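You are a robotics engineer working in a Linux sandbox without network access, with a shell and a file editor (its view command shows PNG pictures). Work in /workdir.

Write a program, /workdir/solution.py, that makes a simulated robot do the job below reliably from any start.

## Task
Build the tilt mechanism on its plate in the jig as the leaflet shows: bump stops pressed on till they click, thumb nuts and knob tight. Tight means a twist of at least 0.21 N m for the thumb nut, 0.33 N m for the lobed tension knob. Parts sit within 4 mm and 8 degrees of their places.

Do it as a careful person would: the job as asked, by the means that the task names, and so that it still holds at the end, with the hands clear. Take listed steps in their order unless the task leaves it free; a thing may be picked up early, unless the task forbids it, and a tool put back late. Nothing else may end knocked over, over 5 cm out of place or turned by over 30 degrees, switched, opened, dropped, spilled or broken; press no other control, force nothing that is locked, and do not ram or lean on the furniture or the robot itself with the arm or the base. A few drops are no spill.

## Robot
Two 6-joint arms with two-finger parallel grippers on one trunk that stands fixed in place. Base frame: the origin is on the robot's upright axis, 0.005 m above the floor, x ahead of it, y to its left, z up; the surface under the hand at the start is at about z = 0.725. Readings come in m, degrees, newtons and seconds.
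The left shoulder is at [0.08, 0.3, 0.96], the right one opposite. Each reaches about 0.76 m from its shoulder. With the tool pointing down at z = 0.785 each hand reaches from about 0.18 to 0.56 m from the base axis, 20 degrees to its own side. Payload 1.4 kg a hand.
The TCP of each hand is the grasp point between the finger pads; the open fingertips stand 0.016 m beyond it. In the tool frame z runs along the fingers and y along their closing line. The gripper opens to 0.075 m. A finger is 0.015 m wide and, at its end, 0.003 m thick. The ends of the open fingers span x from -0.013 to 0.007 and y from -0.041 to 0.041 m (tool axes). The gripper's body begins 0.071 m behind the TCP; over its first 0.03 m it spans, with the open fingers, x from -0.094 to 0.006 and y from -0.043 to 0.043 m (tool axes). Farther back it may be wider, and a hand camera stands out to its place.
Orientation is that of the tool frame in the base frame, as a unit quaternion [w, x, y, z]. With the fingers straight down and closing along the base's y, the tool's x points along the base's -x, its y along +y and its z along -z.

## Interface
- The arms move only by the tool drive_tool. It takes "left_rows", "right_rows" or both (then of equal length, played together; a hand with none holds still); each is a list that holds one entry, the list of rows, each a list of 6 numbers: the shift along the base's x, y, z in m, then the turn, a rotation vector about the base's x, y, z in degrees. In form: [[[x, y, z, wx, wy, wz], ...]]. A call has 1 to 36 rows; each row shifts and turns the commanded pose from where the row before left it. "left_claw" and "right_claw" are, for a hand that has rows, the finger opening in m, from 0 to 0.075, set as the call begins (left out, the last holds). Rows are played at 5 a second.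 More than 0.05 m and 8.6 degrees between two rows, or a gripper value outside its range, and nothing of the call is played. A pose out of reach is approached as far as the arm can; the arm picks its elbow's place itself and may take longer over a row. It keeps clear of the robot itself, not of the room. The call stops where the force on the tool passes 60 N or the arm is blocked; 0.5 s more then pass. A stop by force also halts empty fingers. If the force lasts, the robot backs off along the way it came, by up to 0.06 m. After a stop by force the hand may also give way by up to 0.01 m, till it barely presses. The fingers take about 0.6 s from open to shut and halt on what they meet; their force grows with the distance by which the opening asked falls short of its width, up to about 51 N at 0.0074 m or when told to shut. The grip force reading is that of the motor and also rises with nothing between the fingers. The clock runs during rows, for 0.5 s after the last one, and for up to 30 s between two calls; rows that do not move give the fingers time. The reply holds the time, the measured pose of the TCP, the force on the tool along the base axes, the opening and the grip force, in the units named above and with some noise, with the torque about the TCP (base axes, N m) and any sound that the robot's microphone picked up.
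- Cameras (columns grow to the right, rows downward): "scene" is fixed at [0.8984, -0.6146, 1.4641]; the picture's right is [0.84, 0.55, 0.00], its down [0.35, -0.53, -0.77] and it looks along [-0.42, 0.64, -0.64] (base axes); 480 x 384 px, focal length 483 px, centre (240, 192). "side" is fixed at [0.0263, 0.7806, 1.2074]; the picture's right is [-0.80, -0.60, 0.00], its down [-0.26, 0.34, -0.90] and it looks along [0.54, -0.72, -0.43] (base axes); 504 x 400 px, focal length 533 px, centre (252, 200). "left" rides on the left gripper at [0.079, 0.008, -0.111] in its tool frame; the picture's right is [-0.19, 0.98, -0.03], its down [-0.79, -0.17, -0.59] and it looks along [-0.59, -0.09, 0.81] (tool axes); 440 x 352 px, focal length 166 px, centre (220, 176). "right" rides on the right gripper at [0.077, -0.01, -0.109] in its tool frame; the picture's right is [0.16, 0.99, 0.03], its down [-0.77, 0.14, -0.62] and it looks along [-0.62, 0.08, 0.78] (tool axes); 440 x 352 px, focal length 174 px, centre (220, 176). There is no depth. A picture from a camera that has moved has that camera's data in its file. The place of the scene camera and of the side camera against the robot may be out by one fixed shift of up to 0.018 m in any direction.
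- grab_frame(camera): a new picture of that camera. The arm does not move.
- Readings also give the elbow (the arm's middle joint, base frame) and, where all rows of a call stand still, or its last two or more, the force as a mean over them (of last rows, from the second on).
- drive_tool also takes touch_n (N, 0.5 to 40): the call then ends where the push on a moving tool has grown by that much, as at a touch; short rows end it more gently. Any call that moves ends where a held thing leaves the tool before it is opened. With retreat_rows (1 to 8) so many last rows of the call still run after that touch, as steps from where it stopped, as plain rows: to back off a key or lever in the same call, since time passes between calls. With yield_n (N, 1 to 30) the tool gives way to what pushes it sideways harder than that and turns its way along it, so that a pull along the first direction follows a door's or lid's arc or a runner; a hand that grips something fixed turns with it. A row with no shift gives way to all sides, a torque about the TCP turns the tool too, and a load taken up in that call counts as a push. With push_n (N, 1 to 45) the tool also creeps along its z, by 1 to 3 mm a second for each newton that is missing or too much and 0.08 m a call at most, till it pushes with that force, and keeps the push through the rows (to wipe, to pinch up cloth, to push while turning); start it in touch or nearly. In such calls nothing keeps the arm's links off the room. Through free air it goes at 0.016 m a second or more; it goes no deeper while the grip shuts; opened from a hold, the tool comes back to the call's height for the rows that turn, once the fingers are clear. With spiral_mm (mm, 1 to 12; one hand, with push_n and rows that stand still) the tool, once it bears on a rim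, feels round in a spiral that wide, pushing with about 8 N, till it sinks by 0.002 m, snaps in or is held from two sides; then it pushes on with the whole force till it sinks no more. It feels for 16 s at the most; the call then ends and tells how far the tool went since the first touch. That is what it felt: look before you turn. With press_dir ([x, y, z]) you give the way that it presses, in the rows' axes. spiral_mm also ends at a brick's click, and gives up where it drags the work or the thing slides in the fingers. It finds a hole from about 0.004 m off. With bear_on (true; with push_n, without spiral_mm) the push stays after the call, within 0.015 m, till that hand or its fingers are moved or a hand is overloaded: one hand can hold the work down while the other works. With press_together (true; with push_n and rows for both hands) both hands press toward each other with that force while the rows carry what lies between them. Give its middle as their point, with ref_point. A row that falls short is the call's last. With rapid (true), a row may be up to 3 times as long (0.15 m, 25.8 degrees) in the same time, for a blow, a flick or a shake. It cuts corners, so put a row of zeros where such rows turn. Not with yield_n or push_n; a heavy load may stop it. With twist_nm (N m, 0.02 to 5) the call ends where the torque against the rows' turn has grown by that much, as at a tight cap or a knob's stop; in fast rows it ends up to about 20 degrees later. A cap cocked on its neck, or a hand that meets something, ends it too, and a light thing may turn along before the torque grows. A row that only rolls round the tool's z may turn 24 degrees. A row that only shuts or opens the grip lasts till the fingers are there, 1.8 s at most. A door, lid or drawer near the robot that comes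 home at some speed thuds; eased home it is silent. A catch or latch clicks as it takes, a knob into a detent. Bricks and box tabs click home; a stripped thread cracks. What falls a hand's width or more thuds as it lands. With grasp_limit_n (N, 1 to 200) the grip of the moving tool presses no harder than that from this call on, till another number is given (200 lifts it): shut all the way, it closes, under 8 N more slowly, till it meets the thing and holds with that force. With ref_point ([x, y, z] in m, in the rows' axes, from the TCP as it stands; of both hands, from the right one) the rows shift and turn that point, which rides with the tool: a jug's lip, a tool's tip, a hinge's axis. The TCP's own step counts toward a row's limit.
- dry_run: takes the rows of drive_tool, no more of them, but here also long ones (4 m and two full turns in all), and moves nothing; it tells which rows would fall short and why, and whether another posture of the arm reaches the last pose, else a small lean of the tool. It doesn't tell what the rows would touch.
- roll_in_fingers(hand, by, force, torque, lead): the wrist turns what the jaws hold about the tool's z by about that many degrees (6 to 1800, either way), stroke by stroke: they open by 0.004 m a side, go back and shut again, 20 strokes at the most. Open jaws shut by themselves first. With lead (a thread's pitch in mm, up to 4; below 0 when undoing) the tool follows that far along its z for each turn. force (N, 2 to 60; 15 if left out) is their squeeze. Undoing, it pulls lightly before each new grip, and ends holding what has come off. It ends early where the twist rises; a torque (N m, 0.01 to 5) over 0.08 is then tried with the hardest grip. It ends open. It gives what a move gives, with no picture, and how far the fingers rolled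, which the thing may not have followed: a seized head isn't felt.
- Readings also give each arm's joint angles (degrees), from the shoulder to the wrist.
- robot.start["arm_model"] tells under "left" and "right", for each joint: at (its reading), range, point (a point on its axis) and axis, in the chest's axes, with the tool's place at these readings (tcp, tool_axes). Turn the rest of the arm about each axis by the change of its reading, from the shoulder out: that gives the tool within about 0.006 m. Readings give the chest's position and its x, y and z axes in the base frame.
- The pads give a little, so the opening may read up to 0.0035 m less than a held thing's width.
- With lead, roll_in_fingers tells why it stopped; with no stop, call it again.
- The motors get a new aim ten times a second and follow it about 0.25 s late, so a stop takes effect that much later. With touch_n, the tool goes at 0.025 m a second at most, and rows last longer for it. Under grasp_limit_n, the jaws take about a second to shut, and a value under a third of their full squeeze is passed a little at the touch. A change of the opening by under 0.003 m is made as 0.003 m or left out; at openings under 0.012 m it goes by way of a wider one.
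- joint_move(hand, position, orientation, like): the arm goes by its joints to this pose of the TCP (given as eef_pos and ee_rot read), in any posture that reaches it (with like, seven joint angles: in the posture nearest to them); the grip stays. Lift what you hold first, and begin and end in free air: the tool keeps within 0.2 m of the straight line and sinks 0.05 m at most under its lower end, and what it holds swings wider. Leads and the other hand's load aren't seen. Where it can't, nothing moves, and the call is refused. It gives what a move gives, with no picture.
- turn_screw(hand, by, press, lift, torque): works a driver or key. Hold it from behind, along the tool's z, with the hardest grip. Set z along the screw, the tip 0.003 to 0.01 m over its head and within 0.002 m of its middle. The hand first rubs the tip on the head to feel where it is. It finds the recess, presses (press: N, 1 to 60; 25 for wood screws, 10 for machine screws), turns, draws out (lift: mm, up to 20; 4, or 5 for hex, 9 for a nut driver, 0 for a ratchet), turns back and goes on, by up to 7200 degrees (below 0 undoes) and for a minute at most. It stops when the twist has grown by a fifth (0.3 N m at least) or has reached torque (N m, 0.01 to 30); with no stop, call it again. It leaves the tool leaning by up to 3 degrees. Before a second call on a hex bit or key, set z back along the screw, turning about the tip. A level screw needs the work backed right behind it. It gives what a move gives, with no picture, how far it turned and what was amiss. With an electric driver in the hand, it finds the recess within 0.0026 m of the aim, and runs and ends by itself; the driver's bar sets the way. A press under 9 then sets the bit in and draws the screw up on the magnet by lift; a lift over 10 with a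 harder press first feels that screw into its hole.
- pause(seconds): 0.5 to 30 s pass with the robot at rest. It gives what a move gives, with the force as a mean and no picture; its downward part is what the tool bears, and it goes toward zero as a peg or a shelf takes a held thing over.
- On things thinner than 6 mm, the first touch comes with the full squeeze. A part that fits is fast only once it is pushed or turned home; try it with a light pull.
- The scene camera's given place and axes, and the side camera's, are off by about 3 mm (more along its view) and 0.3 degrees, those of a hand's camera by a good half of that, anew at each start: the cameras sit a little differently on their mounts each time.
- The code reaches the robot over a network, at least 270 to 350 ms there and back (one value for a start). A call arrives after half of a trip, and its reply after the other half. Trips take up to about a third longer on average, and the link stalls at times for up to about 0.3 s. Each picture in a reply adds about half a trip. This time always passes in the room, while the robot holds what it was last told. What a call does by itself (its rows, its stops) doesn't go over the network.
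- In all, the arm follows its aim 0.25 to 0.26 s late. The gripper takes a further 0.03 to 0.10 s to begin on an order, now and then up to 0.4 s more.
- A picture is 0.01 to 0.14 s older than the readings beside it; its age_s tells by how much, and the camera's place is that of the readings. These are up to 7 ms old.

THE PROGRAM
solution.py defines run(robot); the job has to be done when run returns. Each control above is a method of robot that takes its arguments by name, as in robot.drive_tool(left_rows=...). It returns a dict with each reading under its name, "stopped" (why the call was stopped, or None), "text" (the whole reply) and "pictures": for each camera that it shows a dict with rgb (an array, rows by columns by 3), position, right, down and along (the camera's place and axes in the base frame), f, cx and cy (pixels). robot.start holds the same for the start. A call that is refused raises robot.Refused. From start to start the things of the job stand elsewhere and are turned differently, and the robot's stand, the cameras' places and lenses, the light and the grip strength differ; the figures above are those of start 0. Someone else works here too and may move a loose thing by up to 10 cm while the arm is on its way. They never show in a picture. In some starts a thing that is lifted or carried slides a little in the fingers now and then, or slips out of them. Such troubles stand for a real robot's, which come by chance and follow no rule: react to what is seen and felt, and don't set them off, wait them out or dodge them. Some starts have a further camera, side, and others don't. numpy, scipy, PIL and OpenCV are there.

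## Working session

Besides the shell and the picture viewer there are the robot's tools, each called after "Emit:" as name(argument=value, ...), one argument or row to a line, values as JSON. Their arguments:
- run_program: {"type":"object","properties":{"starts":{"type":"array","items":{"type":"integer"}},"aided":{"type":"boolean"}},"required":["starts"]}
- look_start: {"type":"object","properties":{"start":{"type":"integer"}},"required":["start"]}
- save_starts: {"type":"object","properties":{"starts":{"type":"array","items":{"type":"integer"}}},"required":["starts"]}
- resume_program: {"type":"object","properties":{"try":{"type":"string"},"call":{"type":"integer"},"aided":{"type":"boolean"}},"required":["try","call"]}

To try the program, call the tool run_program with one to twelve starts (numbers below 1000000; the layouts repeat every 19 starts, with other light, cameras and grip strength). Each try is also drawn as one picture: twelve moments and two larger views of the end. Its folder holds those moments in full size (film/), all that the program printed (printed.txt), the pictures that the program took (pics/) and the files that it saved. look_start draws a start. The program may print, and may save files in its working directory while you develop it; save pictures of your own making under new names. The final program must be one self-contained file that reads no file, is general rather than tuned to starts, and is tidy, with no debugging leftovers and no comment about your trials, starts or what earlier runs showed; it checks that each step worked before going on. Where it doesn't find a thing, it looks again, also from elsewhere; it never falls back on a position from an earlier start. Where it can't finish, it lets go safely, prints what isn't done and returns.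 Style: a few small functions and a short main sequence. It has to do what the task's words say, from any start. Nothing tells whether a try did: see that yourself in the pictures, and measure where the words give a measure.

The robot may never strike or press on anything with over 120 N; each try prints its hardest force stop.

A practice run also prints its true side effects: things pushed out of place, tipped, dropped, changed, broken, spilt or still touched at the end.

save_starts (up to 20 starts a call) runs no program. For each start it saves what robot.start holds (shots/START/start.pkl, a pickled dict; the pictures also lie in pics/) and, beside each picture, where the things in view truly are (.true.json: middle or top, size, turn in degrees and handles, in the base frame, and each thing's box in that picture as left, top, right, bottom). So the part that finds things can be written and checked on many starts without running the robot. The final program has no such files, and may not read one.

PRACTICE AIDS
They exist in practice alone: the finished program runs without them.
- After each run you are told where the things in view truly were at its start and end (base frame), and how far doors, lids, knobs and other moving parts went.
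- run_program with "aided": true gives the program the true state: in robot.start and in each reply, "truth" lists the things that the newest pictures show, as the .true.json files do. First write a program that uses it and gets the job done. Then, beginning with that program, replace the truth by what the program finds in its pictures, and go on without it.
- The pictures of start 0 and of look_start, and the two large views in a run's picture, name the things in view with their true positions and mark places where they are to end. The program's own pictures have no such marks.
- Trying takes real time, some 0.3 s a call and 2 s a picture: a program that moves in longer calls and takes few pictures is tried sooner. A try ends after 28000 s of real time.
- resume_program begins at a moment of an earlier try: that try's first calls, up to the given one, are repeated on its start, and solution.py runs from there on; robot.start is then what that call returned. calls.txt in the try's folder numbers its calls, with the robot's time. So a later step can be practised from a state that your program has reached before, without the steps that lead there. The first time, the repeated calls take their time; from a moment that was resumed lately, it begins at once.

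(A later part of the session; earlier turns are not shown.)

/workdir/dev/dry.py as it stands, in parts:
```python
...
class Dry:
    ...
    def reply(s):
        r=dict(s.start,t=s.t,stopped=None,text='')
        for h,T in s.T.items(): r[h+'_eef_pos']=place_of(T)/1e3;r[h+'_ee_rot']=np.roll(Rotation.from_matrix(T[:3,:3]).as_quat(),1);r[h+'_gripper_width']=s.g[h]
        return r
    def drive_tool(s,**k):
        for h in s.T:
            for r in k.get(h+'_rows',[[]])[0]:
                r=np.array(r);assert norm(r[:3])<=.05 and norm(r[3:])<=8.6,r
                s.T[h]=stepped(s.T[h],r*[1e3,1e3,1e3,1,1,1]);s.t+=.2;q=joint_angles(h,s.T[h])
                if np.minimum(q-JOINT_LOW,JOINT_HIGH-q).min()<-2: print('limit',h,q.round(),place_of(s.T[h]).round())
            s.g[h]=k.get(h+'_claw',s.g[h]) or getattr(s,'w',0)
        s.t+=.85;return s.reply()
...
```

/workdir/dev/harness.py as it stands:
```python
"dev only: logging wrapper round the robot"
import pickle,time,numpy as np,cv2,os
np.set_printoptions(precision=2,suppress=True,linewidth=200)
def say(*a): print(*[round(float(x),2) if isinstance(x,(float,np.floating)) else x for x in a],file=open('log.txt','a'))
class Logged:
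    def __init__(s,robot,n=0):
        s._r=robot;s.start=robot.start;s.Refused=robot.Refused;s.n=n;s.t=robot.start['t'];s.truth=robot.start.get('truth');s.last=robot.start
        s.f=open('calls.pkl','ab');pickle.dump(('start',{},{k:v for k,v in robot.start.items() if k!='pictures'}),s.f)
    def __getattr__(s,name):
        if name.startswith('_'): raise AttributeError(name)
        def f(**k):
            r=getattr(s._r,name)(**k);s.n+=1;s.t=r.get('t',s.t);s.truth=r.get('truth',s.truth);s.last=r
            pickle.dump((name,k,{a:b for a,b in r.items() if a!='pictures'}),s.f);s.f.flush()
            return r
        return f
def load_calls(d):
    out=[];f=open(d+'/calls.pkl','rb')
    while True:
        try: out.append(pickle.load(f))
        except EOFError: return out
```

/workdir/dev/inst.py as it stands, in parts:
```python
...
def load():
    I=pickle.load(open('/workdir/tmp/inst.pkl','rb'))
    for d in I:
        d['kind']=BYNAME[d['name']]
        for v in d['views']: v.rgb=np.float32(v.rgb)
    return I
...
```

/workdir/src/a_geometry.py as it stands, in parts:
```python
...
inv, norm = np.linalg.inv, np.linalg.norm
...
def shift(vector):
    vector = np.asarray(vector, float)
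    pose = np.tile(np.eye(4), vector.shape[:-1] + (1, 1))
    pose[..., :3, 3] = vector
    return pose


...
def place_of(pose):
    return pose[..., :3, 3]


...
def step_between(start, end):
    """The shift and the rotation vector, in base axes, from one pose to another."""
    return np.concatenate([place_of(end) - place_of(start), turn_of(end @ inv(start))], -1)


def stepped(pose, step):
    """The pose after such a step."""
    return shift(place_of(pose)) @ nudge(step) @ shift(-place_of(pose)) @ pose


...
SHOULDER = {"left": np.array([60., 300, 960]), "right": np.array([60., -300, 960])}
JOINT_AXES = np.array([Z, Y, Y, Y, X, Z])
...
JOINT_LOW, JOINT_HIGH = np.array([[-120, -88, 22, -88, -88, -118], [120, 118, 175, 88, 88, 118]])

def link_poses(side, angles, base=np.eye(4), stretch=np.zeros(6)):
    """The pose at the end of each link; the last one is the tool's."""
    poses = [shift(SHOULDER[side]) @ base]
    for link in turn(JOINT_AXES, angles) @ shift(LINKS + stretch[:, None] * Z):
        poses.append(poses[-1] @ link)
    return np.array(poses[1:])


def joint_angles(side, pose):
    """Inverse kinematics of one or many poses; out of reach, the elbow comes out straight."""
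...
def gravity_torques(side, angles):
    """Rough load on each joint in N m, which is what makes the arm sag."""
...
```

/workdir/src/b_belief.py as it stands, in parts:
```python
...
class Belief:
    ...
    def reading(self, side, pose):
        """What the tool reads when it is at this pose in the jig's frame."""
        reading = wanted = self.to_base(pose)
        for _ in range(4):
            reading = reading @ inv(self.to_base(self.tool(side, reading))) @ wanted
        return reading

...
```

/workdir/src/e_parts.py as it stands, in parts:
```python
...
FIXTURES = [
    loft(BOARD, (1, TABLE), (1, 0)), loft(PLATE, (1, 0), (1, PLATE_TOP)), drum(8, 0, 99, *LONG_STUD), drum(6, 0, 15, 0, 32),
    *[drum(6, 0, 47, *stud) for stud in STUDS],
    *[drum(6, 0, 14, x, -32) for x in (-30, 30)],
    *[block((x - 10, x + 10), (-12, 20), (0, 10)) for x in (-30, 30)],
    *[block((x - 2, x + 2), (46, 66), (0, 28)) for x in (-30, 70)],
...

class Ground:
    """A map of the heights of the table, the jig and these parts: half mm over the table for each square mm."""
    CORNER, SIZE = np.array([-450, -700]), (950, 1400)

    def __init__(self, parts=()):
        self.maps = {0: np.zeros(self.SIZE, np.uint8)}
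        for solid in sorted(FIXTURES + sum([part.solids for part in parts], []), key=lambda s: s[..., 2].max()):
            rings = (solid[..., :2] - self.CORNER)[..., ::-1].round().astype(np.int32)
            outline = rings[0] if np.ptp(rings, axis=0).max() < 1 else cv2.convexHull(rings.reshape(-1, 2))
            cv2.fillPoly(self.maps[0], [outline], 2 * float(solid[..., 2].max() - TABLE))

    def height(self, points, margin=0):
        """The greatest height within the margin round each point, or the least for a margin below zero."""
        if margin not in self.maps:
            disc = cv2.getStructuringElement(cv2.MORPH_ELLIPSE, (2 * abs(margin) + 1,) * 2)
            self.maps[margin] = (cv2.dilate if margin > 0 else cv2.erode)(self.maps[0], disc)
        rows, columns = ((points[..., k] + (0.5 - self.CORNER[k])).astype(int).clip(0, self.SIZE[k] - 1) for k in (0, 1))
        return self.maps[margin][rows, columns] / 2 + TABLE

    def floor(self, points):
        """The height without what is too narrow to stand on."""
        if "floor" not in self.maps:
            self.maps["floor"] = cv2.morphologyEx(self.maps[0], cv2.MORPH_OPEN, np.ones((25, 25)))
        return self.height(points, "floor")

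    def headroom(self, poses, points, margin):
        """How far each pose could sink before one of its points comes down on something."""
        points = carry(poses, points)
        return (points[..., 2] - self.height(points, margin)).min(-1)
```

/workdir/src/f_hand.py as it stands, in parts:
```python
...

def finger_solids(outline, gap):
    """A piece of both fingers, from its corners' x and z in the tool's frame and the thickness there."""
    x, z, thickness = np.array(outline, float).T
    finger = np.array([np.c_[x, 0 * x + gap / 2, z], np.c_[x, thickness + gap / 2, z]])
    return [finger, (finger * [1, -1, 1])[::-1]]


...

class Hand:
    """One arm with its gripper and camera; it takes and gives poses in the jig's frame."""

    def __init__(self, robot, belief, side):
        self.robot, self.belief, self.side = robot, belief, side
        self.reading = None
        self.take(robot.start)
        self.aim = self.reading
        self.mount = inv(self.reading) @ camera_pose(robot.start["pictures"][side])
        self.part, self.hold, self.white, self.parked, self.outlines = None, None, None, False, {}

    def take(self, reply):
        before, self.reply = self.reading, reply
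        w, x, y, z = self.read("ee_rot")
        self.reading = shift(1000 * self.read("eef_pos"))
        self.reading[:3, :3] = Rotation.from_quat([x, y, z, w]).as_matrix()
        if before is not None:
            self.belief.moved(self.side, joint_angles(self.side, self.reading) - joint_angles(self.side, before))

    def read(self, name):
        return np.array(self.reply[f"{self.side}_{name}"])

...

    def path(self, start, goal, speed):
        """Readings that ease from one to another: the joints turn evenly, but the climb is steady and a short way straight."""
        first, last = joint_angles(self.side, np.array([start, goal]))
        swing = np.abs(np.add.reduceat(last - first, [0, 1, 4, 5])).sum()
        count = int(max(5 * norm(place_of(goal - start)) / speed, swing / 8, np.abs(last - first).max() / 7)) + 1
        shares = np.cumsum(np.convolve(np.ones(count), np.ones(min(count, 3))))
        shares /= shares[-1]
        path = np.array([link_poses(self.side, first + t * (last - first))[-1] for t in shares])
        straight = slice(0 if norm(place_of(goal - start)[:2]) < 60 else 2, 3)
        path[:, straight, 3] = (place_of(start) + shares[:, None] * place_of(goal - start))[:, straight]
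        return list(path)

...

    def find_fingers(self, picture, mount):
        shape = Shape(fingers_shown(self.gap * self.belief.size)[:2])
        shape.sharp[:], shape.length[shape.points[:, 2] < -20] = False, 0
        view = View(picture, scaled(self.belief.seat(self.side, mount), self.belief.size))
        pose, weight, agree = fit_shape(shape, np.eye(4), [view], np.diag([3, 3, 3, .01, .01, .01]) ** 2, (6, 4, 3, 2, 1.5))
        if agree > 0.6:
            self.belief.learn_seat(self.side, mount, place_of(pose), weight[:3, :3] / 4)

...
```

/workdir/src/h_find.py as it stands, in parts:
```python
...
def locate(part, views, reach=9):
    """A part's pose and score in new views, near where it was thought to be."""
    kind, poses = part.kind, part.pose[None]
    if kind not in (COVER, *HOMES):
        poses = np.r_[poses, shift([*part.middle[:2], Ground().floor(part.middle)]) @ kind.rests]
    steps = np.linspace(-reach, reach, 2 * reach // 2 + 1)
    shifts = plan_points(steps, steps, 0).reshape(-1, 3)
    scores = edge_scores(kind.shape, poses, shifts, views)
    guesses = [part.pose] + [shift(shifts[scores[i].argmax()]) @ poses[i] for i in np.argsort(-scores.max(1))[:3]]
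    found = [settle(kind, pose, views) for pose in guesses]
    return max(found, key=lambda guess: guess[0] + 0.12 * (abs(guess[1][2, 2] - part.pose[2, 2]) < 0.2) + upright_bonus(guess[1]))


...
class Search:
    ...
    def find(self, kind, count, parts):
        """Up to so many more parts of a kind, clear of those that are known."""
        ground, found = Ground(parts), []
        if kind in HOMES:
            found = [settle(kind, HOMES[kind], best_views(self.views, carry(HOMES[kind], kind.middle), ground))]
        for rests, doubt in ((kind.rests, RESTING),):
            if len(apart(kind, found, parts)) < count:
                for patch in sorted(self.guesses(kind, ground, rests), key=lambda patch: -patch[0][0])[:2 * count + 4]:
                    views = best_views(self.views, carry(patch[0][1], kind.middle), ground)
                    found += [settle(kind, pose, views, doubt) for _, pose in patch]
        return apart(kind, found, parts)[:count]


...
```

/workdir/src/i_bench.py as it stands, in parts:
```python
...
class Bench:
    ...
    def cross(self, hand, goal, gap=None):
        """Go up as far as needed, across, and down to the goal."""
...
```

```bash
cd /workdir && cat > tmp/give.py <<'E'
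import sys;sys.path[:0]=['/workdir/src','/workdir/dev']
from f_hand import *
from harness import *
def rd(r,s):
    w,x,y,z=r[s+'_ee_rot'];T=shift(1e3*np.array(r[s+'_eef_pos']));T[:3,:3]=Rotation.from_quat([x,y,z,w]).as_matrix();return T
def jac(s,q):
    T=link_poses(s,q)[-1];return np.array([step_between(T,link_poses(s,q+1e-3*e)[-1])*1e3 for e in np.eye(6)]).T
for run in ['012_start0','012_start1','012_start2','012_start3','011_start18','011_start0','011_start4','011_start5','011_start7','011_start10']:
  C=load_calls('/workdir/runs/'+run)
  for s in('left','right'):
    aim=rd(C[0][2],s);D=[]
    for name,k,r in C[1:]:
        if name!='drive_tool' or s+'_rows' not in k: continue
        if 'push_n' in k: break
        for row in k[s+'_rows'][0]: aim=stepped(aim,np.array(row)*[1e3,1e3,1e3,1,1,1])
        T=rd(r,s)
        if r['stopped'] or 'out of reach' in r['text']: break
        q=joint_angles(s,T);J=jac(s,q);Jm=J*np.r_[[180/np.pi/1e3]*3,1,1,1][:,None]
        tau=Jm.T@np.r_[r[s+'_force'],r[s+'_ft_torque']]
        D.append(np.r_[joint_angles(s,aim)-q,tau,gravity_torques(s,q),q])
    D=np.array(D)
    if len(D)<25: continue
    print(run,s,len(D))
    o=[]
    for j in range(6):
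        A=np.c_[-D[:,6+j],D[:,12+j],np.ones(len(D))];w=np.ones(len(D))
        for _ in range(5):
            c=np.linalg.lstsq(A*w[:,None],D[:,j]*w,rcond=None)[0];e=D[:,j]-A@c;w=1/np.sqrt(1+(e/(2*np.median(abs(e))+1e-6))**2)
        o.append(np.r_[c,np.std(D[:,j]),np.median(abs(e))*1.5,np.median(D[:,j])])
    print(np.array(o).T.round(2)[[0,1,2,3,4,5]].tolist())
E
python3 tmp/give.py
```

```text
012_start0 left 50
[[0.15, -0.28, 0.11, -0.01, 0.0, 1.3], [0.0, 1.16, -1.34, 11.11, 102.31, 0.0], [-0.02, -11.14, 5.72, 0.08, -0.0, -0.0], [0.13, 0.33, 0.27, 0.19, 0.1, 0.14], [0.12, 0.3, 0.17, 0.17, 0.0, 0.12], [-0.01, -0.07, -0.05, 0.09, 0.04, 0.0]]
012_start1 right 50
[[0.31, 0.07, 0.06, 0.03, 0.0, 1.55], [0.0, 1.7, 0.05, 5.66, 102.31, 0.0], [0.03, -16.59, -0.25, 0.06, 0.0, 0.1], [0.14, 0.3, 0.2, 0.19, 0.09, 0.14], [0.14, 0.23, 0.14, 0.15, 0.0, 0.14], [0.06, -0.15, -0.02, 0.05, -0.0, 0.12]]
012_start2 left 50
[[0.27, 0.05, 0.09, -0.02, -0.0, 0.97], [0.0, 2.41, -1.95, 5.17, 102.32, 0.0], [-0.05, -23.05, 8.4, -0.08, -0.0, 0.08], [0.16, 0.36, 0.28, 0.23, 0.08, 0.19], [0.16, 0.42, 0.27, 0.2, 0.0, 0.23], [-0.06, 0.11, -0.0, -0.06, -0.07, 0.08]]
012_start3 right 50
[[0.4, -0.04, 0.06, 0.02, -0.0, 0.86], [0.0, 0.28, 0.29, 9.95, 102.31, 0.0], [0.05, -2.74, -1.26, 0.02, 0.0, -0.0], [0.15, 0.39, 0.37, 0.24, 0.08, 0.16], [0.1, 0.5, 0.43, 0.23, 0.0, 0.15], [0.03, -0.12, 0.05, -0.03, 0.07, 0.01]]
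011_start18 left 47
[[0.08, 0.24, 0.05, -0.02, 0.05, 0.3], [0.0, -0.1, 0.07, -0.6, -0.24, 0.0], [-0.01, 1.08, 0.01, -0.32, 0.04, 0.08], [0.14, 0.58, 0.5, 0.57, 0.19, 0.2], [0.15, 0.57, 0.33, 0.39, 0.2, 0.22], [-0.02, 0.21, 0.3, -0.52, 0.02, 0.08]]
011_start18 right 75
[[0.67, 0.41, 0.07, 0.11, 0.09, 0.54], [0.0, 0.01, 0.0, -0.28, -3.96, 0.0], [0.06, -0.07, 0.31, -0.32, -0.08, 0.08], [0.48, 0.54, 0.48, 2.13, 0.79, 0.26], [0.19, 0.47, 0.48, 0.47, 0.23, 0.24], [0.08, 0.09, 0.33, -0.26, -0.07, 0.13]]
011_start0 left 91
[[0.18, 0.18, 0.07, 0.03, 0.16, 0.09], [0.0, 0.15, 0.05, 0.11, -0.0, 0.0], [0.0, -0.93, -0.36, -0.37, -0.02, 0.08], [0.34, 0.6, 0.57, 1.56, 0.54, 0.21], [0.15, 0.5, 0.58, 0.57, 0.22, 0.18], [-0.01, 0.54, -0.16, -0.33, -0.0, 0.1]]
011_start0 right 61
[[0.1, 0.1, 0.02, 0.04, -0.05, 0.33], [0.0, 0.11, -0.1, 0.01, -0.66, 0.0], [0.02, -0.61, 0.54, -0.49, -0.04, -0.02], [0.16, 0.46, 0.39, 0.53, 0.21, 0.2], [0.16, 0.46, 0.29, 0.49, 0.16, 0.19], [0.01, 0.35, 0.07, -0.47, -0.04, 0.02]]
011_start4 left 28
[[0.06, 0.02, 0.05, 0.02, 0.23, -0.11], [0.0, 0.06, -0.24, -0.14, -3.69, 0.0], [0.09, -0.34, 1.14, -0.05, 0.12, 0.11], [0.11, 0.36, 0.35, 0.29, 0.13, 0.18], [0.1, 0.27, 0.26, 0.32, 0.11, 0.19], [0.09, 0.27, 0.02, -0.08, 0.04, 0.11]]
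011_start4 right 75
[[0.46, 0.16, 0.14, 0.08, 0.29, 0.06], [0.0, -0.11, 0.08, -0.58, -0.97, 0.0], [-0.04, 1.34, -0.36, -0.24, 0.0, -0.06], [0.32, 0.57, 0.46, 1.7, 0.38, 0.2], [0.25, 0.47, 0.36, 0.48, 0.22, 0.19], [-0.06, 0.41, -0.16, -0.38, -0.03, -0.07]]
011_start5 left 65
[[0.31, -0.06, 0.15, 0.02, 0.6, 0.38], [0.0, -0.01, 0.01, -0.19, 0.09, 0.0], [0.05, 0.22, -0.26, 0.05, 0.07, 0.02], [0.39, 0.47, 0.51, 1.34, 0.51, 0.32], [0.27, 0.5, 0.39, 0.43, 0.22, 0.22], [0.03, 0.12, -0.21, -0.02, 0.07, 0.05]]
011_start7 right 77
[[0.28, 0.01, 0.08, 0.02, 0.08, 0.58], [0.0, 0.03, -0.01, -0.0, -0.5, 0.0], [0.07, -0.17, 0.24, -0.3, 0.06, 0.04], [0.37, 0.29, 0.43, 0.82, 0.93, 0.46], [0.2, 0.27, 0.34, 0.41, 0.22, 0.2], [0.14, 0.06, 0.21, -0.31, 0.06, 0.04]]
011_start10 left 112
[[0.1, 0.2, 0.02, 0.08, -0.08, 0.2], [0.0, 0.02, 0.07, -0.25, -0.81, 0.0], [-0.16, 0.12, -0.33, -0.13, -0.01, -0.07], [0.25, 0.5, 0.54, 0.91, 0.37, 0.23], [0.17, 0.49, 0.57, 0.49, 0.19, 0.21], [-0.16, 0.25, 0.02, -0.23, -0.05, -0.06]]
011_start10 right 40
[[0.1, 0.08, 0.05, 0.0, 0.41, 0.24], [0.0, 0.11, 0.22, -0.34, -0.98, 0.0], [-0.02, -0.96, -0.96, 0.0, -0.01, -0.12], [0.19, 0.43, 0.47, 0.39, 0.22, 0.22], [0.18, 0.43, 0.44, 0.23, 0.19, 0.18], [0.01, -0.04, 0.02, -0.07, -0.04, -0.1]]
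```

```bash
cd /workdir && cat >> tmp/give.py <<'E'
E
sed -i 's/^    print(run,s,len(D))/    ALL.append(D);continue/; s/^for run in/ALL=[]\nfor run in/' tmp/give.py && cat >> tmp/give.py <<'E'
D=np.concatenate(ALL)
for j in range(6):
    i=np.argsort(-np.abs(D[:,j]))[:12];print(j,' '.join('%.1f/%.2f'%(D[k,j],-D[k,6+j]) for k in i))
E
python3 tmp/give.py; W=200 dev/lg 011_start18 0 2000 look | grep -n -A28 "> insert" | head -120
```

```text
0 -2.5/-3.46 2.0/2.74 1.9/2.49 1.9/2.42 1.9/2.37 1.8/1.89 1.4/1.37 -1.4/-2.14 -1.4/-1.83 -1.3/-1.25 1.3/1.59 -1.3/-1.53
1 2.0/-0.52 1.9/-0.42 1.9/1.05 1.9/2.82 1.9/0.91 1.9/2.60 1.8/-0.06 1.8/1.24 1.7/0.40 1.7/1.39 1.7/1.33 1.6/0.20
2 -2.1/-0.78 -2.1/-1.07 2.0/-1.56 1.8/0.45 -1.7/-2.07 -1.6/2.65 1.6/-0.27 1.5/1.45 -1.5/1.57 -1.5/-2.26 -1.4/2.64 -1.4/-1.76
3 -8.2/-3.17 -7.9/-1.22 -7.9/-1.10 -7.9/-1.42 -7.3/-1.64 -7.2/-1.84 -6.8/-1.71 -6.7/-0.30 6.6/1.70 -6.5/-1.56 -6.3/-0.30 5.8/1.53
4 -5.0/-0.98 -5.0/-0.94 3.3/0.78 2.9/0.35 -2.7/-0.42 -2.7/-0.53 2.5/0.36 2.5/0.31 2.3/0.43 2.2/0.26 2.2/0.55 -2.1/-0.44
5 2.3/0.40 1.7/0.35 1.4/0.39 1.4/0.05 1.3/0.27 1.2/0.11 1.1/0.12 -1.0/-0.39 0.9/0.11 -0.9/-0.08 -0.9/-0.29 0.8/-0.01
143: 203 397 > insert Way(left c1.1 w16 at[-100 215 19] lean-8 hd-84 ->[30 -32 4] t0) Seat(bump stop [30 -32 4])
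144- 204 399 l 5r [-101.8 215.4 130.7] err [0.8 -1.4 -0.8 0 0 0.2] F [0 0 -2] gap 13.0 part [-101.8 215.4 113.5] t0.5 
145- 205 406 l 30r [28.9 -35.1 48.1] err [-1.2 -3 1.8 0.2 0.5 -0.1] F [9 -8 -2] gap 14.0 part [28.6 -34.9 30.8] t0.6 
146- 205 406 > enter left [30 -32 4] t0.0 10
147- 206 406 < feel_hold (0.51 0.80)
148- 207 408 l 1r [31.4 -30.8 35.4] err [1.2 1.3 0 0.2 0 -0.2] F [4 -5 1] gap 15.0 part [31.3 -30.7 17] t0.2 
149- 208 409 l 1r [29.3 -30.6 33.3] err [-0.9 1.5 -2.1 0.2 0 0.3] F [2 -1 -1] gap 15.0 part [29.1 -30.5 14.9] t0.2 
150- 209 410 l 1r [30.5 -31.4 37] err [0.3 0.6 1.7 -0.2 0 0.2] F [-1 0 -0] gap 15.0 part [30.4 -31.5 18.7] t0.2 
151- 210 411 l 1r [33.1 -32.6 37.4] err [2.9 -0.6 2 -0.3 -0.3 0] F [-6 6 1] gap 15.0 part [33 -32.7 19] t0.4 
152- 211 413 l 8r [33.1 -33.4 32.3] err [2.9 -1.3 6.9 -0.5 -0.5 -0.1] F [-2 1 2] gap 15.0 part [33.1 -33.5 13.9] t0.7 
153- 212 421 l 33r [34.7 -34.3 32.2] err [4.5 -2.2 6.8 -0.9 -0.7 -0.2] F [-5 4 2] gap 15.0 part [34.8 -34.5 13.8] t1.1 
154- 213 422 l 3r [30.6 -32 38] err [0.4 0.1 -2.4 -0.4 0.4 0] F [-1 1 -0] gap 15.0 part [30.3 -32.1 19.6] t0.6 
155- 214 422 < feel_hold (0.50 0.72)
156- 215 424 l 1r [30.5 -30.1 36] err [0.9 2.1 1.2 0.3 -0.3 -0.2] F [-9 7 0] gap 15.0 part [31 -29.8 18.2] t0.5 
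157- 216 425 l 1r [31.6 -32.3 39.3] err [1.9 0 4.4 -0.1 -0.4 -0.2] F [-10 8 0] gap 15.0 part [32 -32.1 21.4] t0.4 
158- 217 426 l 1r [28.3 -32.7 33.5] err [-1.4 -0.5 -1.4 0.3 0.2 0.3] F [3 -2 1] gap 15.0 part [28.5 -32.4 15.6] t0.3 
159- 218 427 l 1r [30.6 -32.9 36.2] err [0.9 -0.7 1.3 -0.4 0 0] F [-4 4 -0] gap 15.0 part [30.9 -32.8 18.3] t0.4 
160- 219 430 l 8r [31.1 -33.9 31.6] err [1.4 -1.6 6.8 -0.6 -0.1 0] F [3 -3 2] gap 15.0 part [31.4 -33.8 13.8] t0.6 
161- 220 437 l 33r [32.4 -35.3 32.6] err [2.7 -3 7.8 -1.1 -0.6 -0.2] F [8 -6 2] gap 15.0 part [32.9 -35.4 14.8] t1.3 
162- 221 438 l 3r [30.7 -32 38.4] err [1 0.2 -1.4 -0.7 0.4 0] F [-10 9 0] gap 15.0 part [30.9 -32 20.6] t0.8 
163- 222 438 < feel_hold (0.45 0.42)
164- 223 440 l 1r [30.8 -32.7 39.1] err [1.2 -1 3.6 0.2 -0.2 -0.2] F [0 1 0] gap 15.0 part [31.3 -33 20.6] t0.3 
165- 224 441 l 1r [28.6 -30.9 32.6] err [-1.1 0.7 -2.9 0.2 0 0.2] F [6 -5 -0] gap 15.0 part [29 -31.2 14.1] t0.2 
166- 225 442 l 1r [29.6 -31.6 35.9] err [0 0.1 0.4 0.1 -0.2 0.1] F [7 -6 -2] gap 15.0 part [30 -31.9 17.4] t0.2 
167- 226 444 l 8r [30.6 -33.1 32.1] err [0.9 -1.4 6.6 -0.2 -0.6 0] F [3 -2 2] gap 15.0 part [31.1 -33.5 13.6] t0.7 
168- 227 463 l 3r [31.3 -31.8 29.7] err [1.7 -0.1 4.1 -6.5 -2.9 -1] F [1 -1 11] gap 15.0 part [32.6 -34.3 11.4] t7.1 {'push_n': 8, 'spiral_mm': 4, 'press_dir': [0, 0, -1]} the left tool went since the fir
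169- 228 465 l 5r [32.1 -32.9 30.3] err [2.5 -1.2 -10.2 -0.2 -0.1 1] F [5 -5 7] gap 15.0 part [32.5 -33.3 11.8] t0.2 
170- 229 465 < feel_hold (0.53 0.80)
171- 230 466 l 1r [31.7 -33.3 32.4] err [2 -1.2 -3.1 0.1 -1 0.3] F [7 -8 6] gap 15.0 part [32.3 -33.2 13.9] t1.0 
--
306: 334 641 > insert Way(right c0.0 w12 at[-115 -85 24] lean-1 hd44 ->[-30 4 4] t0) Seat(saddle bush [-30 4 4])
307- 335 643 r 1r [-114.8 -84.3 53.9] err [1.7 1.6 0.6 0.2 -0.2 0] F [0 0 -2] gap 11.2 part [-114.9 -83.8 29.7] t1.5 
308- 336 645 r 10r [-29.7 4.7 52.7] err [0.2 0.5 3.5 0.2 -0.1 -0.2] F [-3 -2 1] gap 11.0 part [-29.7 4.6 28.5] t0.2 
309- 336 645 > enter right [-30 4 4] t0.0 6
310- 337 645 < feel_hold (0.58 0.72)
311- 338 647 r 3r [-29.9 5.6 39] err [0 1.5 1.8 -0.2 0.1 0.5] F [5 3 -0] gap 11.0 part [-30 5.4 14.8] t0.3 
312- 339 648 r 1r [-30.2 3.7 35.4] err [-0.3 -0.4 -1.8 -0.2 0 0] F [1 1 -0] gap 11.0 part [-30.3 3.6 11.2] t0.2 
313- 340 649 r 1r [-30.4 3.6 35.6] err [-0.6 -0.4 -1.6 -0.2 0.2 0] F [0 0 -2] gap 11.0 part [-30.6 3.5 11.4] t0.2 
314- 341 650 r 1r [-31 3.4 35.1] err [-1.1 -0.7 -2.1 0 0 0.1] F [0 0 -1] gap 11.0 part [-31.1 3.3 10.9] t0.0 
315- 342 653 r 8r [-29.7 4.2 33.6] err [0.2 0.2 6.4 0.3 -0.2 0.1] F [-1 0 2] gap 11.0 part [-29.7 4.3 9.4] t0.3 
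316- 343 660 r 33r [-29.8 4.5 33.3] err [0.1 0.4 6.1 0.3 -0.2 0.1] F [4 3 2] gap 11.0 part [-29.8 4.5 9.1] t0.3 
317- 344 662 r 3r [-30.5 3.3 33.7] err [-0.7 -0.7 -8.5 0.1 -0.1 0.1] F [0 0 -2] gap 11.0 part [-30.6 3.3 9.5] t0.1 
318- 345 662 < feel_hold (0.48 0.60)
319- 346 663 r 1r [-30.2 3.3 33.8] err [-0.3 -0.8 -3.2 0 -0.1 -0.1] F [4 3 -4] gap 11.0 part [-30.3 3.2 9.8] t0.1 
320- 347 664 r 1r [-30.4 3 33.7] err [-0.6 -1.1 -3.3 -0.1 0 -0.1] F [-1 -2 -6] gap 11.0 part [-30.6 2.8 9.7] t0.1 
321- 348 665 r 1r [-29.6 5.2 45.7] err [0.2 1.1 8.7 0.2 0.4 0] F [1 0 -2] gap 11.0 part [-29.9 5.1 21.7] t0.4 
322- 349 666 r 1r [-28.9 5.7 43.3] err [1 1.6 6.3 0.3 -0.2 0] F [6 6 -1] gap 11.0 part [-28.9 5.7 19.3] t0.4 
323- 350 669 r 8r [-28.8 6.6 35.3] err [1.1 2.5 8.3 0.6 -0.4 0] F [0 0 1] gap 11.0 part [-28.8 6.7 11.3] t0.7 
324- 351 676 r 33r [-27.6 5.3 35] err [2.2 1.2 8 0.2 -0.4 0] F [0 -1 1] gap 11.0 part [-27.6 5.3 11] t0.4 
325- 352 678 r 3r [-29.3 3.2 44.6] err [0.5 -0.9 2.5 -0.2 -0.1 -0.1] F [0 0 -1] gap 11.0 part [-29.4 3 20.5] t0.2 
326- 353 678 < feel_hold (0.55 0.70)
327- 354 679 r 1r [-27.8 6.3 43.4] err [2.2 2.2 6.3 0.9 -0.6 0] F [-1 0 1] gap 11.0 part [-27.5 6.6 19.3] t1.1 
328- 355 680 r 1r [-31.5 4.4 35.9] err [-1.5 0.3 -1.3 -0.5 0.5 0] F [-6 -5 -0] gap 11.0 part [-31.7 4.1 11.8] t0.7 
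329- 356 681 r 1r [-30.7 4.5 34.9] err [-0.8 0.4 -2.2 0 0 -0.1] F [3 2 -1] gap 11.0 part [-30.8 4.4 10.8] t0.0 
330- 357 682 r 1r [-30.4 4 34.8] err [-0.4 -0.1 -2.4 -0.2 0.2 0] F [0 0 -0] gap 11.0 part [-30.5 3.8 10.6] t0.2 
331- 358 685 r 8r [-30.2 4.1 33.4] err [-0.2 0 6.3 0 0 0] F [0 0 1] gap 11.0 part [-30.2 4 9.3] t0.0 
332- 359 703 r 3r [-29.8 4.5 28.2] err [0.2 0.3 1 -0.9 -0.9 0.2] F [1 1 11] gap 11.0 part [-29.5 4 4.1] t1.2 {'push_n': 8, 'spiral_mm': 4, 'press_dir': [0, 0, -1]} the right tool went since the first touc
333- 360 704 r 4r [-29.6 4.3 28] err [0.4 0.2 4.9 -0.6 -0.6 0.1] F [-2 1 14] gap 11.0 part [-29.3 3.9 3.9] t0.9 
334- 361 704 < feel_hold (0.45 0.59)
--
353: 377 729 > insert Way(left c0.4 w10 at[-44 295 28] lean-0 hd0 ->[0 4 20] t9) Seat(pivot pin [0 4 19.5])
354- 378 730 l 1r [-46.6 295.2 80.6] err [-0.7 0.1 0.8 0 -0.2 0.1] F [-1 -1 -2] gap 8.8 part [-42.3 295.3 70.3] t0.3 
355- 379 734 l 13r [-3.9 7.6 57.2] err [0.4 2.1 1.6 0 -0.2 0.4] F [-6 6 -0] gap 8.8 part [0.5 6.1 47.1] t9.0 
356- 379 734 > enter left [0 4 19.5] t9.0 11
357- 380 734 < feel_hold (0.55 0.64)
358- 381 736 l 3r [-3.7 4.5 45.8] err [0.9 -1 2.4 0 -0.2 -0.2] F [-1 0 -0] gap 8.8 part [0.9 3 35.9] t9.0 
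359- 382 736 l 1r [-4.6 5.9 41.2] err [-0.1 0.5 -2.2 0 0.3 0.1] F [1 0 -2] gap 8.8 part [-0.2 4.5 31.3] t9.0 
360- 383 738 l 1r [-6.4 4 40.9] err [-1.8 -1.5 -2.5 0.1 0.3 -0.1] F [11 -8 -3] gap 8.8 part [-1.9 2.5 30.9] t8.9 
361- 384 738 l 1r [-6.4 5.7 40.3] err [-1.9 0.2 -3.1 0.2 0.4 0] F [0 1 -1] gap 8.8 part [-2 4.2 30.3] t8.8 
362- 385 741 l 8r [-3.7 4.2 37.5] err [0.8 -1.3 4.1 -0.1 0 -0.1] F [1 -1 0] gap 8.8 part [0.8 2.7 27.6] t9.1 
363- 386 748 l 33r [-6.2 6.1 31.9] err [-1.6 0.6 -1.5 0.1 0.4 -0.1] F [4 -3 -2] gap 8.8 part [-1.7 4.6 21.9] t8.9 
364- 387 750 l 4r [-5 5.4 29.5] err [-0.5 -0.1 5.1 -0.2 0.1 -0.1] F [0 0 1] gap 8.8 part [-0.5 3.9 19.6] t9.2 
365- 388 750 < feel_hold (0.42 0.64)
366- 389 752 l 1r [-5.4 5 29.5] err [-0.1 0 0.5 0 0 0] F [2 -2 0] gap 8.8 part [-0.6 3.7 19.1] t9.0 
367- 389 752 > let_go left 10
368- 390 753 l 3r [-4.7 3.7 32.8] err [0.6 -1.2 3.7 -0.4 -0.1 -0.1] F [-1 2 -2] gap 17.9 part [0.1 2.3 22.4] t9.4 
369- 391 755 l 5r [-5 3.5 56.9] err [-0.3 -0.3 -0.9 -0.2 0.2 0] F [-2 2 -1] gap 17.9 
370- 392 756 l 1r [-4.3 3.1 73] err [0.7 -0.4 1.1 -0.1 -0.2 0] F [-1 0 -1] gap 34.1 
371- 393 756 FITTED pin[-1 4 19] t6 h-0 s0.41 [-1 0.04 -0.53 -5.53 1.66 -0.13]
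372- 393 756 < plan (Way(left c2.8 w12 at[150 246 18] lean-4 hd-252 ->[0 32 4] t0) True)
373- 393 756 > take Way(left c2.8 w12 at[150 246 18] lean-4 hd-252 ->[0 32 4] t0) spring[150 245.7 7.7] t2 h1 s0.52
374- 394 759 l 3r [-3.4 2.9 131.6] err [0.7 -0.7 4.7 -0.4 -0.4 0.1] F [-7 7 -1] gap 34.1 
375- 395 764 l 23r [150.8 243.7 61.5] err [0.9 -2.6 3.2 -0.6 -0.5 -0.2] F [-8 1 1] gap 37.0 
376- 396 764 < locate (0.49 [148.9 245.9 0.4] t3.0)
377- 397 766 l 3r [148.9 246.7 39.7] err [-0.3 0.1 -0.7 -0.1 0.1 0] F [-14 2 0] gap 37.0 
378- 398 768 l 3r [150.5 247.1 27.4] err [1.3 0.5 3 -0.1 -0.3 0] F [-1 0 1] gap 37.0 
379- 400 769 l 1r [148.6 247.4 18.9] err [-0.5 0.5 0.5 0.1 0.2 0.3] F [5 -1 3] gap 37.0 
380- 401 771 l 4r [150.4 248.2 19.3] err [1.2 1.3 0.7 0.2 -0.2 0.4] F [-2 0 1] gap 11.6 
381- 402 773 l 5r [146.4 249.2 34.9] err [-4 1 -9.4 0 1.2 0.1] F [14 -3 -2] gap 11.6 part [146.5 248 15.9] t1.8 
--
383: 403 773 > insert Way(left c2.8 w12 at[150 246 18] lean-4 hd-252 ->[0 32 4] t0) Seat(small spring [0 32 4])
384- 404 775 l 3r [146 254.2 84.6] err [1 2.5 6.1 0.1 -0.6 0.1] F [-9 3 0] gap 11.6 part [146.3 253 65.1] t1.8 
385- 405 778 l 10r [3 29.1 52.7] err [2.2 -4.5 3.3 0 -0.4 0.2] F [3 -2 2] gap 11.6 part [2.4 27.5 33.3] t0.4 
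386- 405 778 > enter left [0 32 4] t0.0 11
387- 406 778 < feel_hold (0.39 0.37)
388- 407 780 l 3r [-0.4 34.7 32.7] err [-1.2 1.5 -4.3 0.1 0.2 0] F [7 -4 1] gap 11.6 part [-1.2 33.6 13.7] t0.2 
389- 408 781 l 1r [-0.9 34.3 34.5] err [-1.7 1.1 -2.6 0.2 0.4 -0.1] F [5 -2 -1] gap 11.6 part [-1.8 33.2 15.4] t0.5 
390- 409 782 l 1r [0.6 33.2 36.6] err [-0.2 0 -0.5 -0.2 0 -0.1] F [-2 1 -0] gap 11.6 part [-0.2 32 17.5] t0.2 
391- 410 784 l 8r [3.6 31.9 33.7] err [2.8 -1.2 6.6 -0.5 -0.6 -0.1] F [0 0 -0] gap 11.6 part [3 30.6 14.6] t0.8 
392- 411 792 l 33r [4.8 29.6 32.7] err [4 -3.5 5.7 -0.9 -1 -0.2] F [4 -3 0] gap 11.6 part [4.3 28.2 13.7] t1.3 
393- 412 793 l 3r [0.8 32.2 41.3] err [0 -1 -0.7 -0.3 0.2 -0.1] F [-4 3 -1] gap 11.6 part [-0.1 30.9 22.3] t0.4 
394- 413 793 < feel_hold (0.36 0.45)
395- 414 794 l 1r [1.2 32.4 39.5] err [0.5 -0.6 2.6 0.2 0 -0.1] F [0 0 0] gap 11.6 part [0.5 31.5 20.6] t0.2 
396- 415 795 l 1r [1.4 33.6 37.2] err [0.7 0.6 0.3 0 -0.1 0.1] F [2 -2 -0] gap 11.6 part [0.8 32.6 18.3] t0.1 
397- 416 796 l 1r [1.3 33 36.9] err [0.6 0 0 0 -0.1 0.1] F [2 -1 0] gap 11.6 part [0.6 32 18] t0.2 
398- 417 799 l 8r [2.4 32.1 31.8] err [1.7 -0.9 4.9 -0.3 -0.8 0] F [0 0 1] gap 11.6 part [1.9 31 12.9] t0.8 
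399- 418 806 l 33r [4.9 31.2 32.4] err [4.2 -1.8 5.5 -1 -1.1 0] F [8 -6 -1] gap 11.6 part [4.6 29.9 13.5] t1.4 
400- 419 808 l 3r [-0.7 33.1 38.5] err [-1.4 0.1 -3.4 -0.4 0.3 0] F [0 -1 -1] gap 11.6 part [-1.5 32 19.6] t0.5 
401- 420 808 < feel_hold (0.32 0.45)
402- 421 809 l 1r [1.9 31.5 40.7] err [1.2 -1.3 4.5 0.1 -0.4 0] F [-1 0 -0] gap 11.6 part [1.4 30.7 22.5] t0.5 
403- 422 810 l 1r [2.4 32.2 38.2] err [1.8 -0.7 2 -0.1 -0.6 0.1] F [-2 1 1] gap 11.6 part [2 31.3 20] t0.6 
404- 423 812 l 1r [-0.4 32.4 36.3] err [-1 -0.4 0.1 -0.1 0.1 -0.4] F [-9 6 2] gap 11.6 part [-1.1 31.5 18.1] t0.2 
405- 424 813 l 1r [-0.2 34.2 33.8] err [-0.8 1.4 -2.4 -0.1 0.1 0.1] F [0 -1 0] gap 11.6 part [-0.9 33.3 15.6] t0.2 
406- 425 815 l 8r [1.7 33.7 28.8] err [1 0.9 2.6 -0.3 -0.1 0.2] F [-1 0 1] gap 11.6 part [1.1 32.8 10.6] t0.3 
407- 426 817 l 4r [1.8 33.8 20.8] err [1.2 0.9 3.6 -0.4 -0.2 0.2] F [-1 0 2] gap 11.6 part [1.2 32.8 2.6] t0.4 
408- 427 817 < feel_hold (0.41 0.44)
409- 428 818 l 1r [0.9 34.5 21.2] err [-0.3 0.8 0.1 0 0.2 0.1] F [-7 5 1] gap 11.6 part [0.3 33.7 3.1] t0.3 
410- 428 818 > let_go left 12.20
411- 429 820 l 3r [1.5 34.4 21.3] err [0.2 0.7 0.2 0 0 0.1] F [-1 1 1] gap 20.8 part [0.9 33.6 3.2] t0.4 
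--
```

```bash
cd /workdir && python3 - <<'E'
import pickle,numpy as np
np.set_printoptions(precision=2,suppress=True,linewidth=200)
R={}
for s in range(4):
    out=pickle.load(open(f'runs/012_start{s}/out.pkl','rb'))
    for x in (370,428,410):
        m=np.mean([o[3] for o in out if o[0]==x and o[2][0] in 'dt'],0);mq=np.mean([o[4] for o in out if o[0]==x and o[2][0] in 'dt'],0)
        print(s,x,m,mq)
        for o in out:
            if o[0]==x: R.setdefault((x==410,o[2]),[]).append(np.r_[o[3]-m,o[4]-mq])
for k,v in sorted(R.items()):
    v=np.array(v);print(k,np.sqrt(np.mean(v**2,0))[[0,1,2,6,7,8,9,10,11]],'mean q',v.mean(0)[6:])
E
python3 -c "
import pickle;d=pickle.load(open('/workdir/shots/3/start.pkl','rb'));print(d['arm_model']['left'])"
```

```text
0 370 [ 0.36  0.31 -0.35  0.1  -0.07  0.08] [-0.02 -0.06  0.02  0.04  0.12  0.05]
0 428 nan nan
0 410 nan nan
1 370 [ 0.42 -0.22 -0.6  -0.02 -0.    0.12] [ 0.04 -0.11  0.04  0.06 -0.02  0.16]
1 428 nan nan
1 410 nan nan
2 370 [-0.17 -0.15  1.07 -0.02 -0.04  0.19] [ 0.01  0.16 -0.   -0.11  0.01  0.2 ]
2 428 nan nan
2 410 nan nan
3 370 [ 0.62  0.47  0.08 -0.06  0.1   0.12] [-0.01 -0.26  0.46 -0.31  0.01  0.1 ]
3 428 nan nan
3 410 nan nan
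(False, 'd1.5') [0.64 0.55 0.8  0.09 0.16 0.22 0.19 0.11 0.12] mean q [-0.01  0.01  0.01 -0.03 -0.03 -0.04]
(False, 'd3') [0.69 0.67 1.16 0.1  0.17 0.22 0.19 0.1  0.13] mean q [ 0.01 -0.01 -0.01  0.03  0.03  0.04]
(False, 'plain') [1.01 1.13 1.71 0.15 0.49 0.5  0.29 0.09 0.19] mean q [-0.01  0.27 -0.31  0.11 -0.03 -0.14]
(False, 'rest') [1.15 1.21 2.08 0.16 0.4  0.37 0.24 0.08 0.16] mean q [ 0.01  0.17 -0.2   0.02 -0.03 -0.13]
{'at': [-45.79, 23.49, 0.0, 82.88, 73.26, 90.7, -45.7], 'range': [[-148.0, 173.0], [-88.0, 118.0], [0.0, 0.0], [2.0, 175.0], [-88.0, 88.0], [2.0, 178.0], [-118.0, 118.0]], 'point': [[0.06, 0.3, -0.0409], [0.074, 0.3143, 0.0], [0.074, 0.3143, 0.0], [0.1473, 0.3897, 0.2421], [0.3231, 0.5703, 0.2307], [0.3509, 0.599, 0.1569], [0.3232, 0.5712, 0.1214]], 'axis': [[0.0, 0.0, -1.0], [-0.7168, 0.6973, 0.0], [0.0, 0.0, 0.0], [-0.7168, 0.6973, 0.0], [-0.7168, 0.6973, 0.0], [0.6973, 0.7167, 0.0066], [0.0041, -0.0133, 0.9999]], 'slides': [False, False, False, False, False, False, False], 'tcp': [0.2787, 0.5729, -0.0094], 'tool_axes': [[-1.0, -0.0015, 0.0041], [-0.0015, 0.9999, 0.0133], [-0.0041, 0.0133, -0.9999]]}
numpy/_core/fromnumeric.py:3860: RuntimeWarning: Mean of empty slice.
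  return _methods._mean(a, axis=axis, dtype=dtype,
numpy/_core/_methods.py:144: RuntimeWarning: invalid value encountered in scalar divide
  ret = ret.dtype.type(ret / rcount)
```

```bash
cd /workdir && cp solution.py dev/main_012.py && mkdir -p old/src_011 && cp src/*.py old/src_011/ && python3 - <<'E'
import re
def sub(f,a,b,cnt=1):
    s=open(f).read();assert a in s,(f,a);open(f,'w').write(s.replace(a,b,cnt))
def between(f,a,b,new):
    s=open(f).read();i=s.index(a);j=s.index(b,i) if b else len(s);open(f,'w').write(s[:i]+new+s[j:])
# geometry
sub('src/a_geometry.py','''

def link_poses(''','''GIVE = np.array([0.72, 0.72, 0.72, 5.3, 5.3, 5.3])  # how far each joint yields to one N m
STICTION = np.array([0.3, 0.6, 0.45, 0.38, 0.38, 0.38])  # how far the aim must lead a joint to break it loose


def link_poses(''')
open('src/a_geometry.py','a').write('''

def pressing(side, angles):
    """How far the aim must lead each joint for the tool to press straight down with one newton."""
    poses = link_poses(side, angles)
    arms = place_of(poses[-1]) - np.r_[[SHOULDER[side]], place_of(poses[:-1])]
    return GIVE * np.einsum("nij,nj,ni->n", poses[:, :3, :3], JOINT_AXES, np.cross(Z, arms)) / 1000


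def line(side, start, goal):
    """Poses at short steps from one to another: the joints turn evenly, but the climb is steady and a short way straight."""
    first, last = joint_angles(side, np.array([start, goal]))
    shares = np.linspace(0, 1, int(max(norm(place_of(goal - start)) / 10, np.abs(last - first).max() / 5)) + 2)
    poses = np.array([link_poses(side, first + t * (last - first))[-1] for t in shares])
    straight = slice(0 if norm(place_of(goal - start)[:2]) < 60 else 2, 3)
    poses[:, straight, 3] = (place_of(start) + shares[:, None] * place_of(goal - start))[:, straight]
    return poses


def paced(poses, speed):
    """Poses along a line, one for each fifth of a second, easing in and out."""
    steps = step_between(poses[:-1], poses[1:])
    times = np.r_[0, np.cumsum(np.maximum(5 * norm(steps[:, :3], axis=1) / speed, norm(steps[:, 3:], axis=1) / 7.5) + 1e-6)]
    count = int(times[-1]) + 1
    shares = np.cumsum(np.convolve(np.ones(count), np.ones(min(count, 3))))
    stages = np.interp(shares / shares[-1] * times[-1], times, np.arange(len(times))) - 1e-9
    return [stepped(poses[int(stage)], stage % 1 * steps[int(stage)]) for stage in stages]
''')
# hand
sub('src/f_hand.py','''        self.aim = self.reading
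        self.mount''','''        self.aim = self.order = self.reading
        self.droop, self.droop_doubt, self.heard = np.zeros(6), 1, ""
        self.mount''')
sub('src/f_hand.py','''    """One arm with its gripper and camera; it takes and gives poses in the jig's frame."""''',
'''    """One arm with its gripper and camera; it takes and gives poses in the jig's frame.

    The aim is the reading that is wanted, the order what the motors are told so that the soft joints get there.
    """''')
between('src/f_hand.py','    def path(self','    def find_fingers','''    def path(self, poses, speed):
        """The aims, row by row, that lead to these poses one after the other."""
        path = [self.aim]
        for pose in poses:
            path += paced(line(self.side, path[-1], self.belief.reading(self.side, pose)), speed)
        return path[1:] or path

    def follow(self, path, lead=0, gap=None):
        """Play a path of aims, with the joints led on by so much more; tells whether it got through."""
        options = {} if gap is None else {f"{self.side}_claw": float(np.clip(gap * self.belief.size / 1000, 0, 0.075))}
        angles = joint_angles(self.side, np.array(path))
        self.droop_doubt = min(self.droop_doubt + 0.03 + np.ptp(angles, axis=0).max() / 60, 2)
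        angles = np.clip(angles + self.droop + lead, JOINT_LOW, JOINT_HIGH)
        orders = np.array([self.order] + [link_poses(self.side, row)[-1] for row in angles])
        rows = step_between(orders[:-1], orders[1:]) * [1e-3, 1e-3, 1e-3, 1, 1, 1]
        pieces = np.maximum(norm(rows[:, :3], axis=1) / 0.049, norm(rows[:, 3:], axis=1) / 8.5).astype(int) + 1
        rows = np.repeat(rows / pieces[:, None], pieces, axis=0)
        self.aim, self.order = path[-1], orders[-1]
        for first in range(0, len(rows), 36):
            options[f"{self.side}_rows"] = [rows[first:first + 36].tolist()]
            self.take(self.robot.drive_tool(**options))
            self.heard += str(self.reply.get("heard") or "")
            if self.reply["stopped"] or "out of reach" in self.reply["text"]:
                self.aim = self.order = self.reading
                return False
        return True

    def go(self, *poses, speed=200, rest=0, gap=None):
        """Aim at these poses one after the other; the soft arm presses lightly on what holds it back."""
        path = self.path(poses, speed)
        return self.follow(path + path[-1:] * rest, gap=gap)

    def glide(self, path, gap=None):
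        """Follow a path through free air, shake the joints loose at its end, and learn how far they droop."""
        through = self.follow(path + path[-1:] * 6, tremble([0] * (len(path) - 1) + FADING), gap)
        gain = self.droop_doubt = self.droop_doubt / (1 + self.droop_doubt)
        miss = joint_angles(self.side, self.aim) - joint_angles(self.side, self.reading)
        self.droop = np.clip(self.droop + gain * miss, -MOST_DROOP, MOST_DROOP)
        return through

    def move(self, *poses, speed=80, gap=None):
        return self.glide(self.path(poses, speed), gap)

    def home_in(self, goal, within=1.0, tries=3):
        """Move to a pose again and again till the arm comes to rest close to it."""
        for _ in range(tries):
            self.move(goal)
            miss = norm(step_between(self.pose, goal) * [1, 1, 0.6, 0.4, 0.4, 0.4])
            if miss < within:
                break
            self.droop_doubt += miss > 2.5

    def land(self, pose, speed=12):
        """Go slowly toward a pose, trembling so that no joint sticks."""
        path = self.path([pose], speed)
        return self.follow(path + path[-1:] * 3, tremble([0.8] * len(path) + FADING[2::2]))

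    def press(self, force, hold=5):
        """Press straight down on what the tool bears on, trembling, and ease off again."""
        ramp = list(np.linspace(0, force, int(force / 4) + 2))
        forces = ramp + [force] * hold + ramp[::-1]
        lead = np.outer(forces, pressing(self.side, joint_angles(self.side, self.aim)))
        return self.follow([self.aim] * len(forces), lead + tremble(np.minimum(forces, 1.3)))

''')
sub('src/f_hand.py','''class Hand:''','''def tremble(levels):
    """Leads for the joints that swing to and fro from row to row."""
    return np.outer(np.multiply(levels, (-1.0) ** np.arange(len(levels))), STICTION)


class Hand:''')
sub('src/f_hand.py','''
def finger_solids(''','''
FADING = list(np.linspace(1, 0, 7))
MOST_DROOP = np.array([0.5, 3, 2.5, 3, 2.5, 1])


def finger_solids(''')
# ground
sub('src/e_parts.py','np.zeros(self.SIZE, np.uint8)','np.zeros(self.SIZE, np.uint16)')
sub('src/e_parts.py','''    """A map of the heights of the table, the jig and these parts: half mm over the table for each square mm."""''',
'''    """A map of the heights of the table, the jig and these solids: half mm over the table for each square mm."""''')
sub('src/e_parts.py','def __init__(self, parts=()):\n        self.maps','def __init__(self, solids=()):\n        self.maps')
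sub('src/e_parts.py','sorted(FIXTURES + sum([part.solids for part in parts], []), key','sorted([*FIXTURES, *solids], key')
sub('src/e_parts.py','''class Ground:''','''def solids_of(parts):
    return [solid for part in parts for solid in part.solids]


class Ground:''')
open('src/e_parts.py','a').write('''

BARE = Ground()
''')
s=open('src/h_find.py').read().replace('Ground().floor','BARE.floor').replace('Ground(parts), []','Ground(solids_of(parts)), []');open('src/h_find.py','w').write(s)
E
grep -n "heard" -m3 -r runs/011_start18/log.txt | cut -c1-300; python3 - <<'E'
import sys;sys.path[:0]=['/workdir/dev']
from harness import *
for n,k,r in load_calls('/workdir/runs/011_start18'):
    if r.get('heard'): print(repr(r['heard']))
E
```

```text
222: 235   474   l 3r [ 30.  -32.7  23.3] err [ 0.3 -0.7 -2.  -0.2  0.3  0. ] F [-0. -0. -0.] gap 15.0 part [ 30.2 -32.7   4.9] t0.4 {'push_n': 8, 'spiral_mm': 4, 'press_dir': [0, 0, -1]} stopped in row 3 (left hand): it sank and bears again, or is held from two sides; the commanded pose is now the 
'snap'
```

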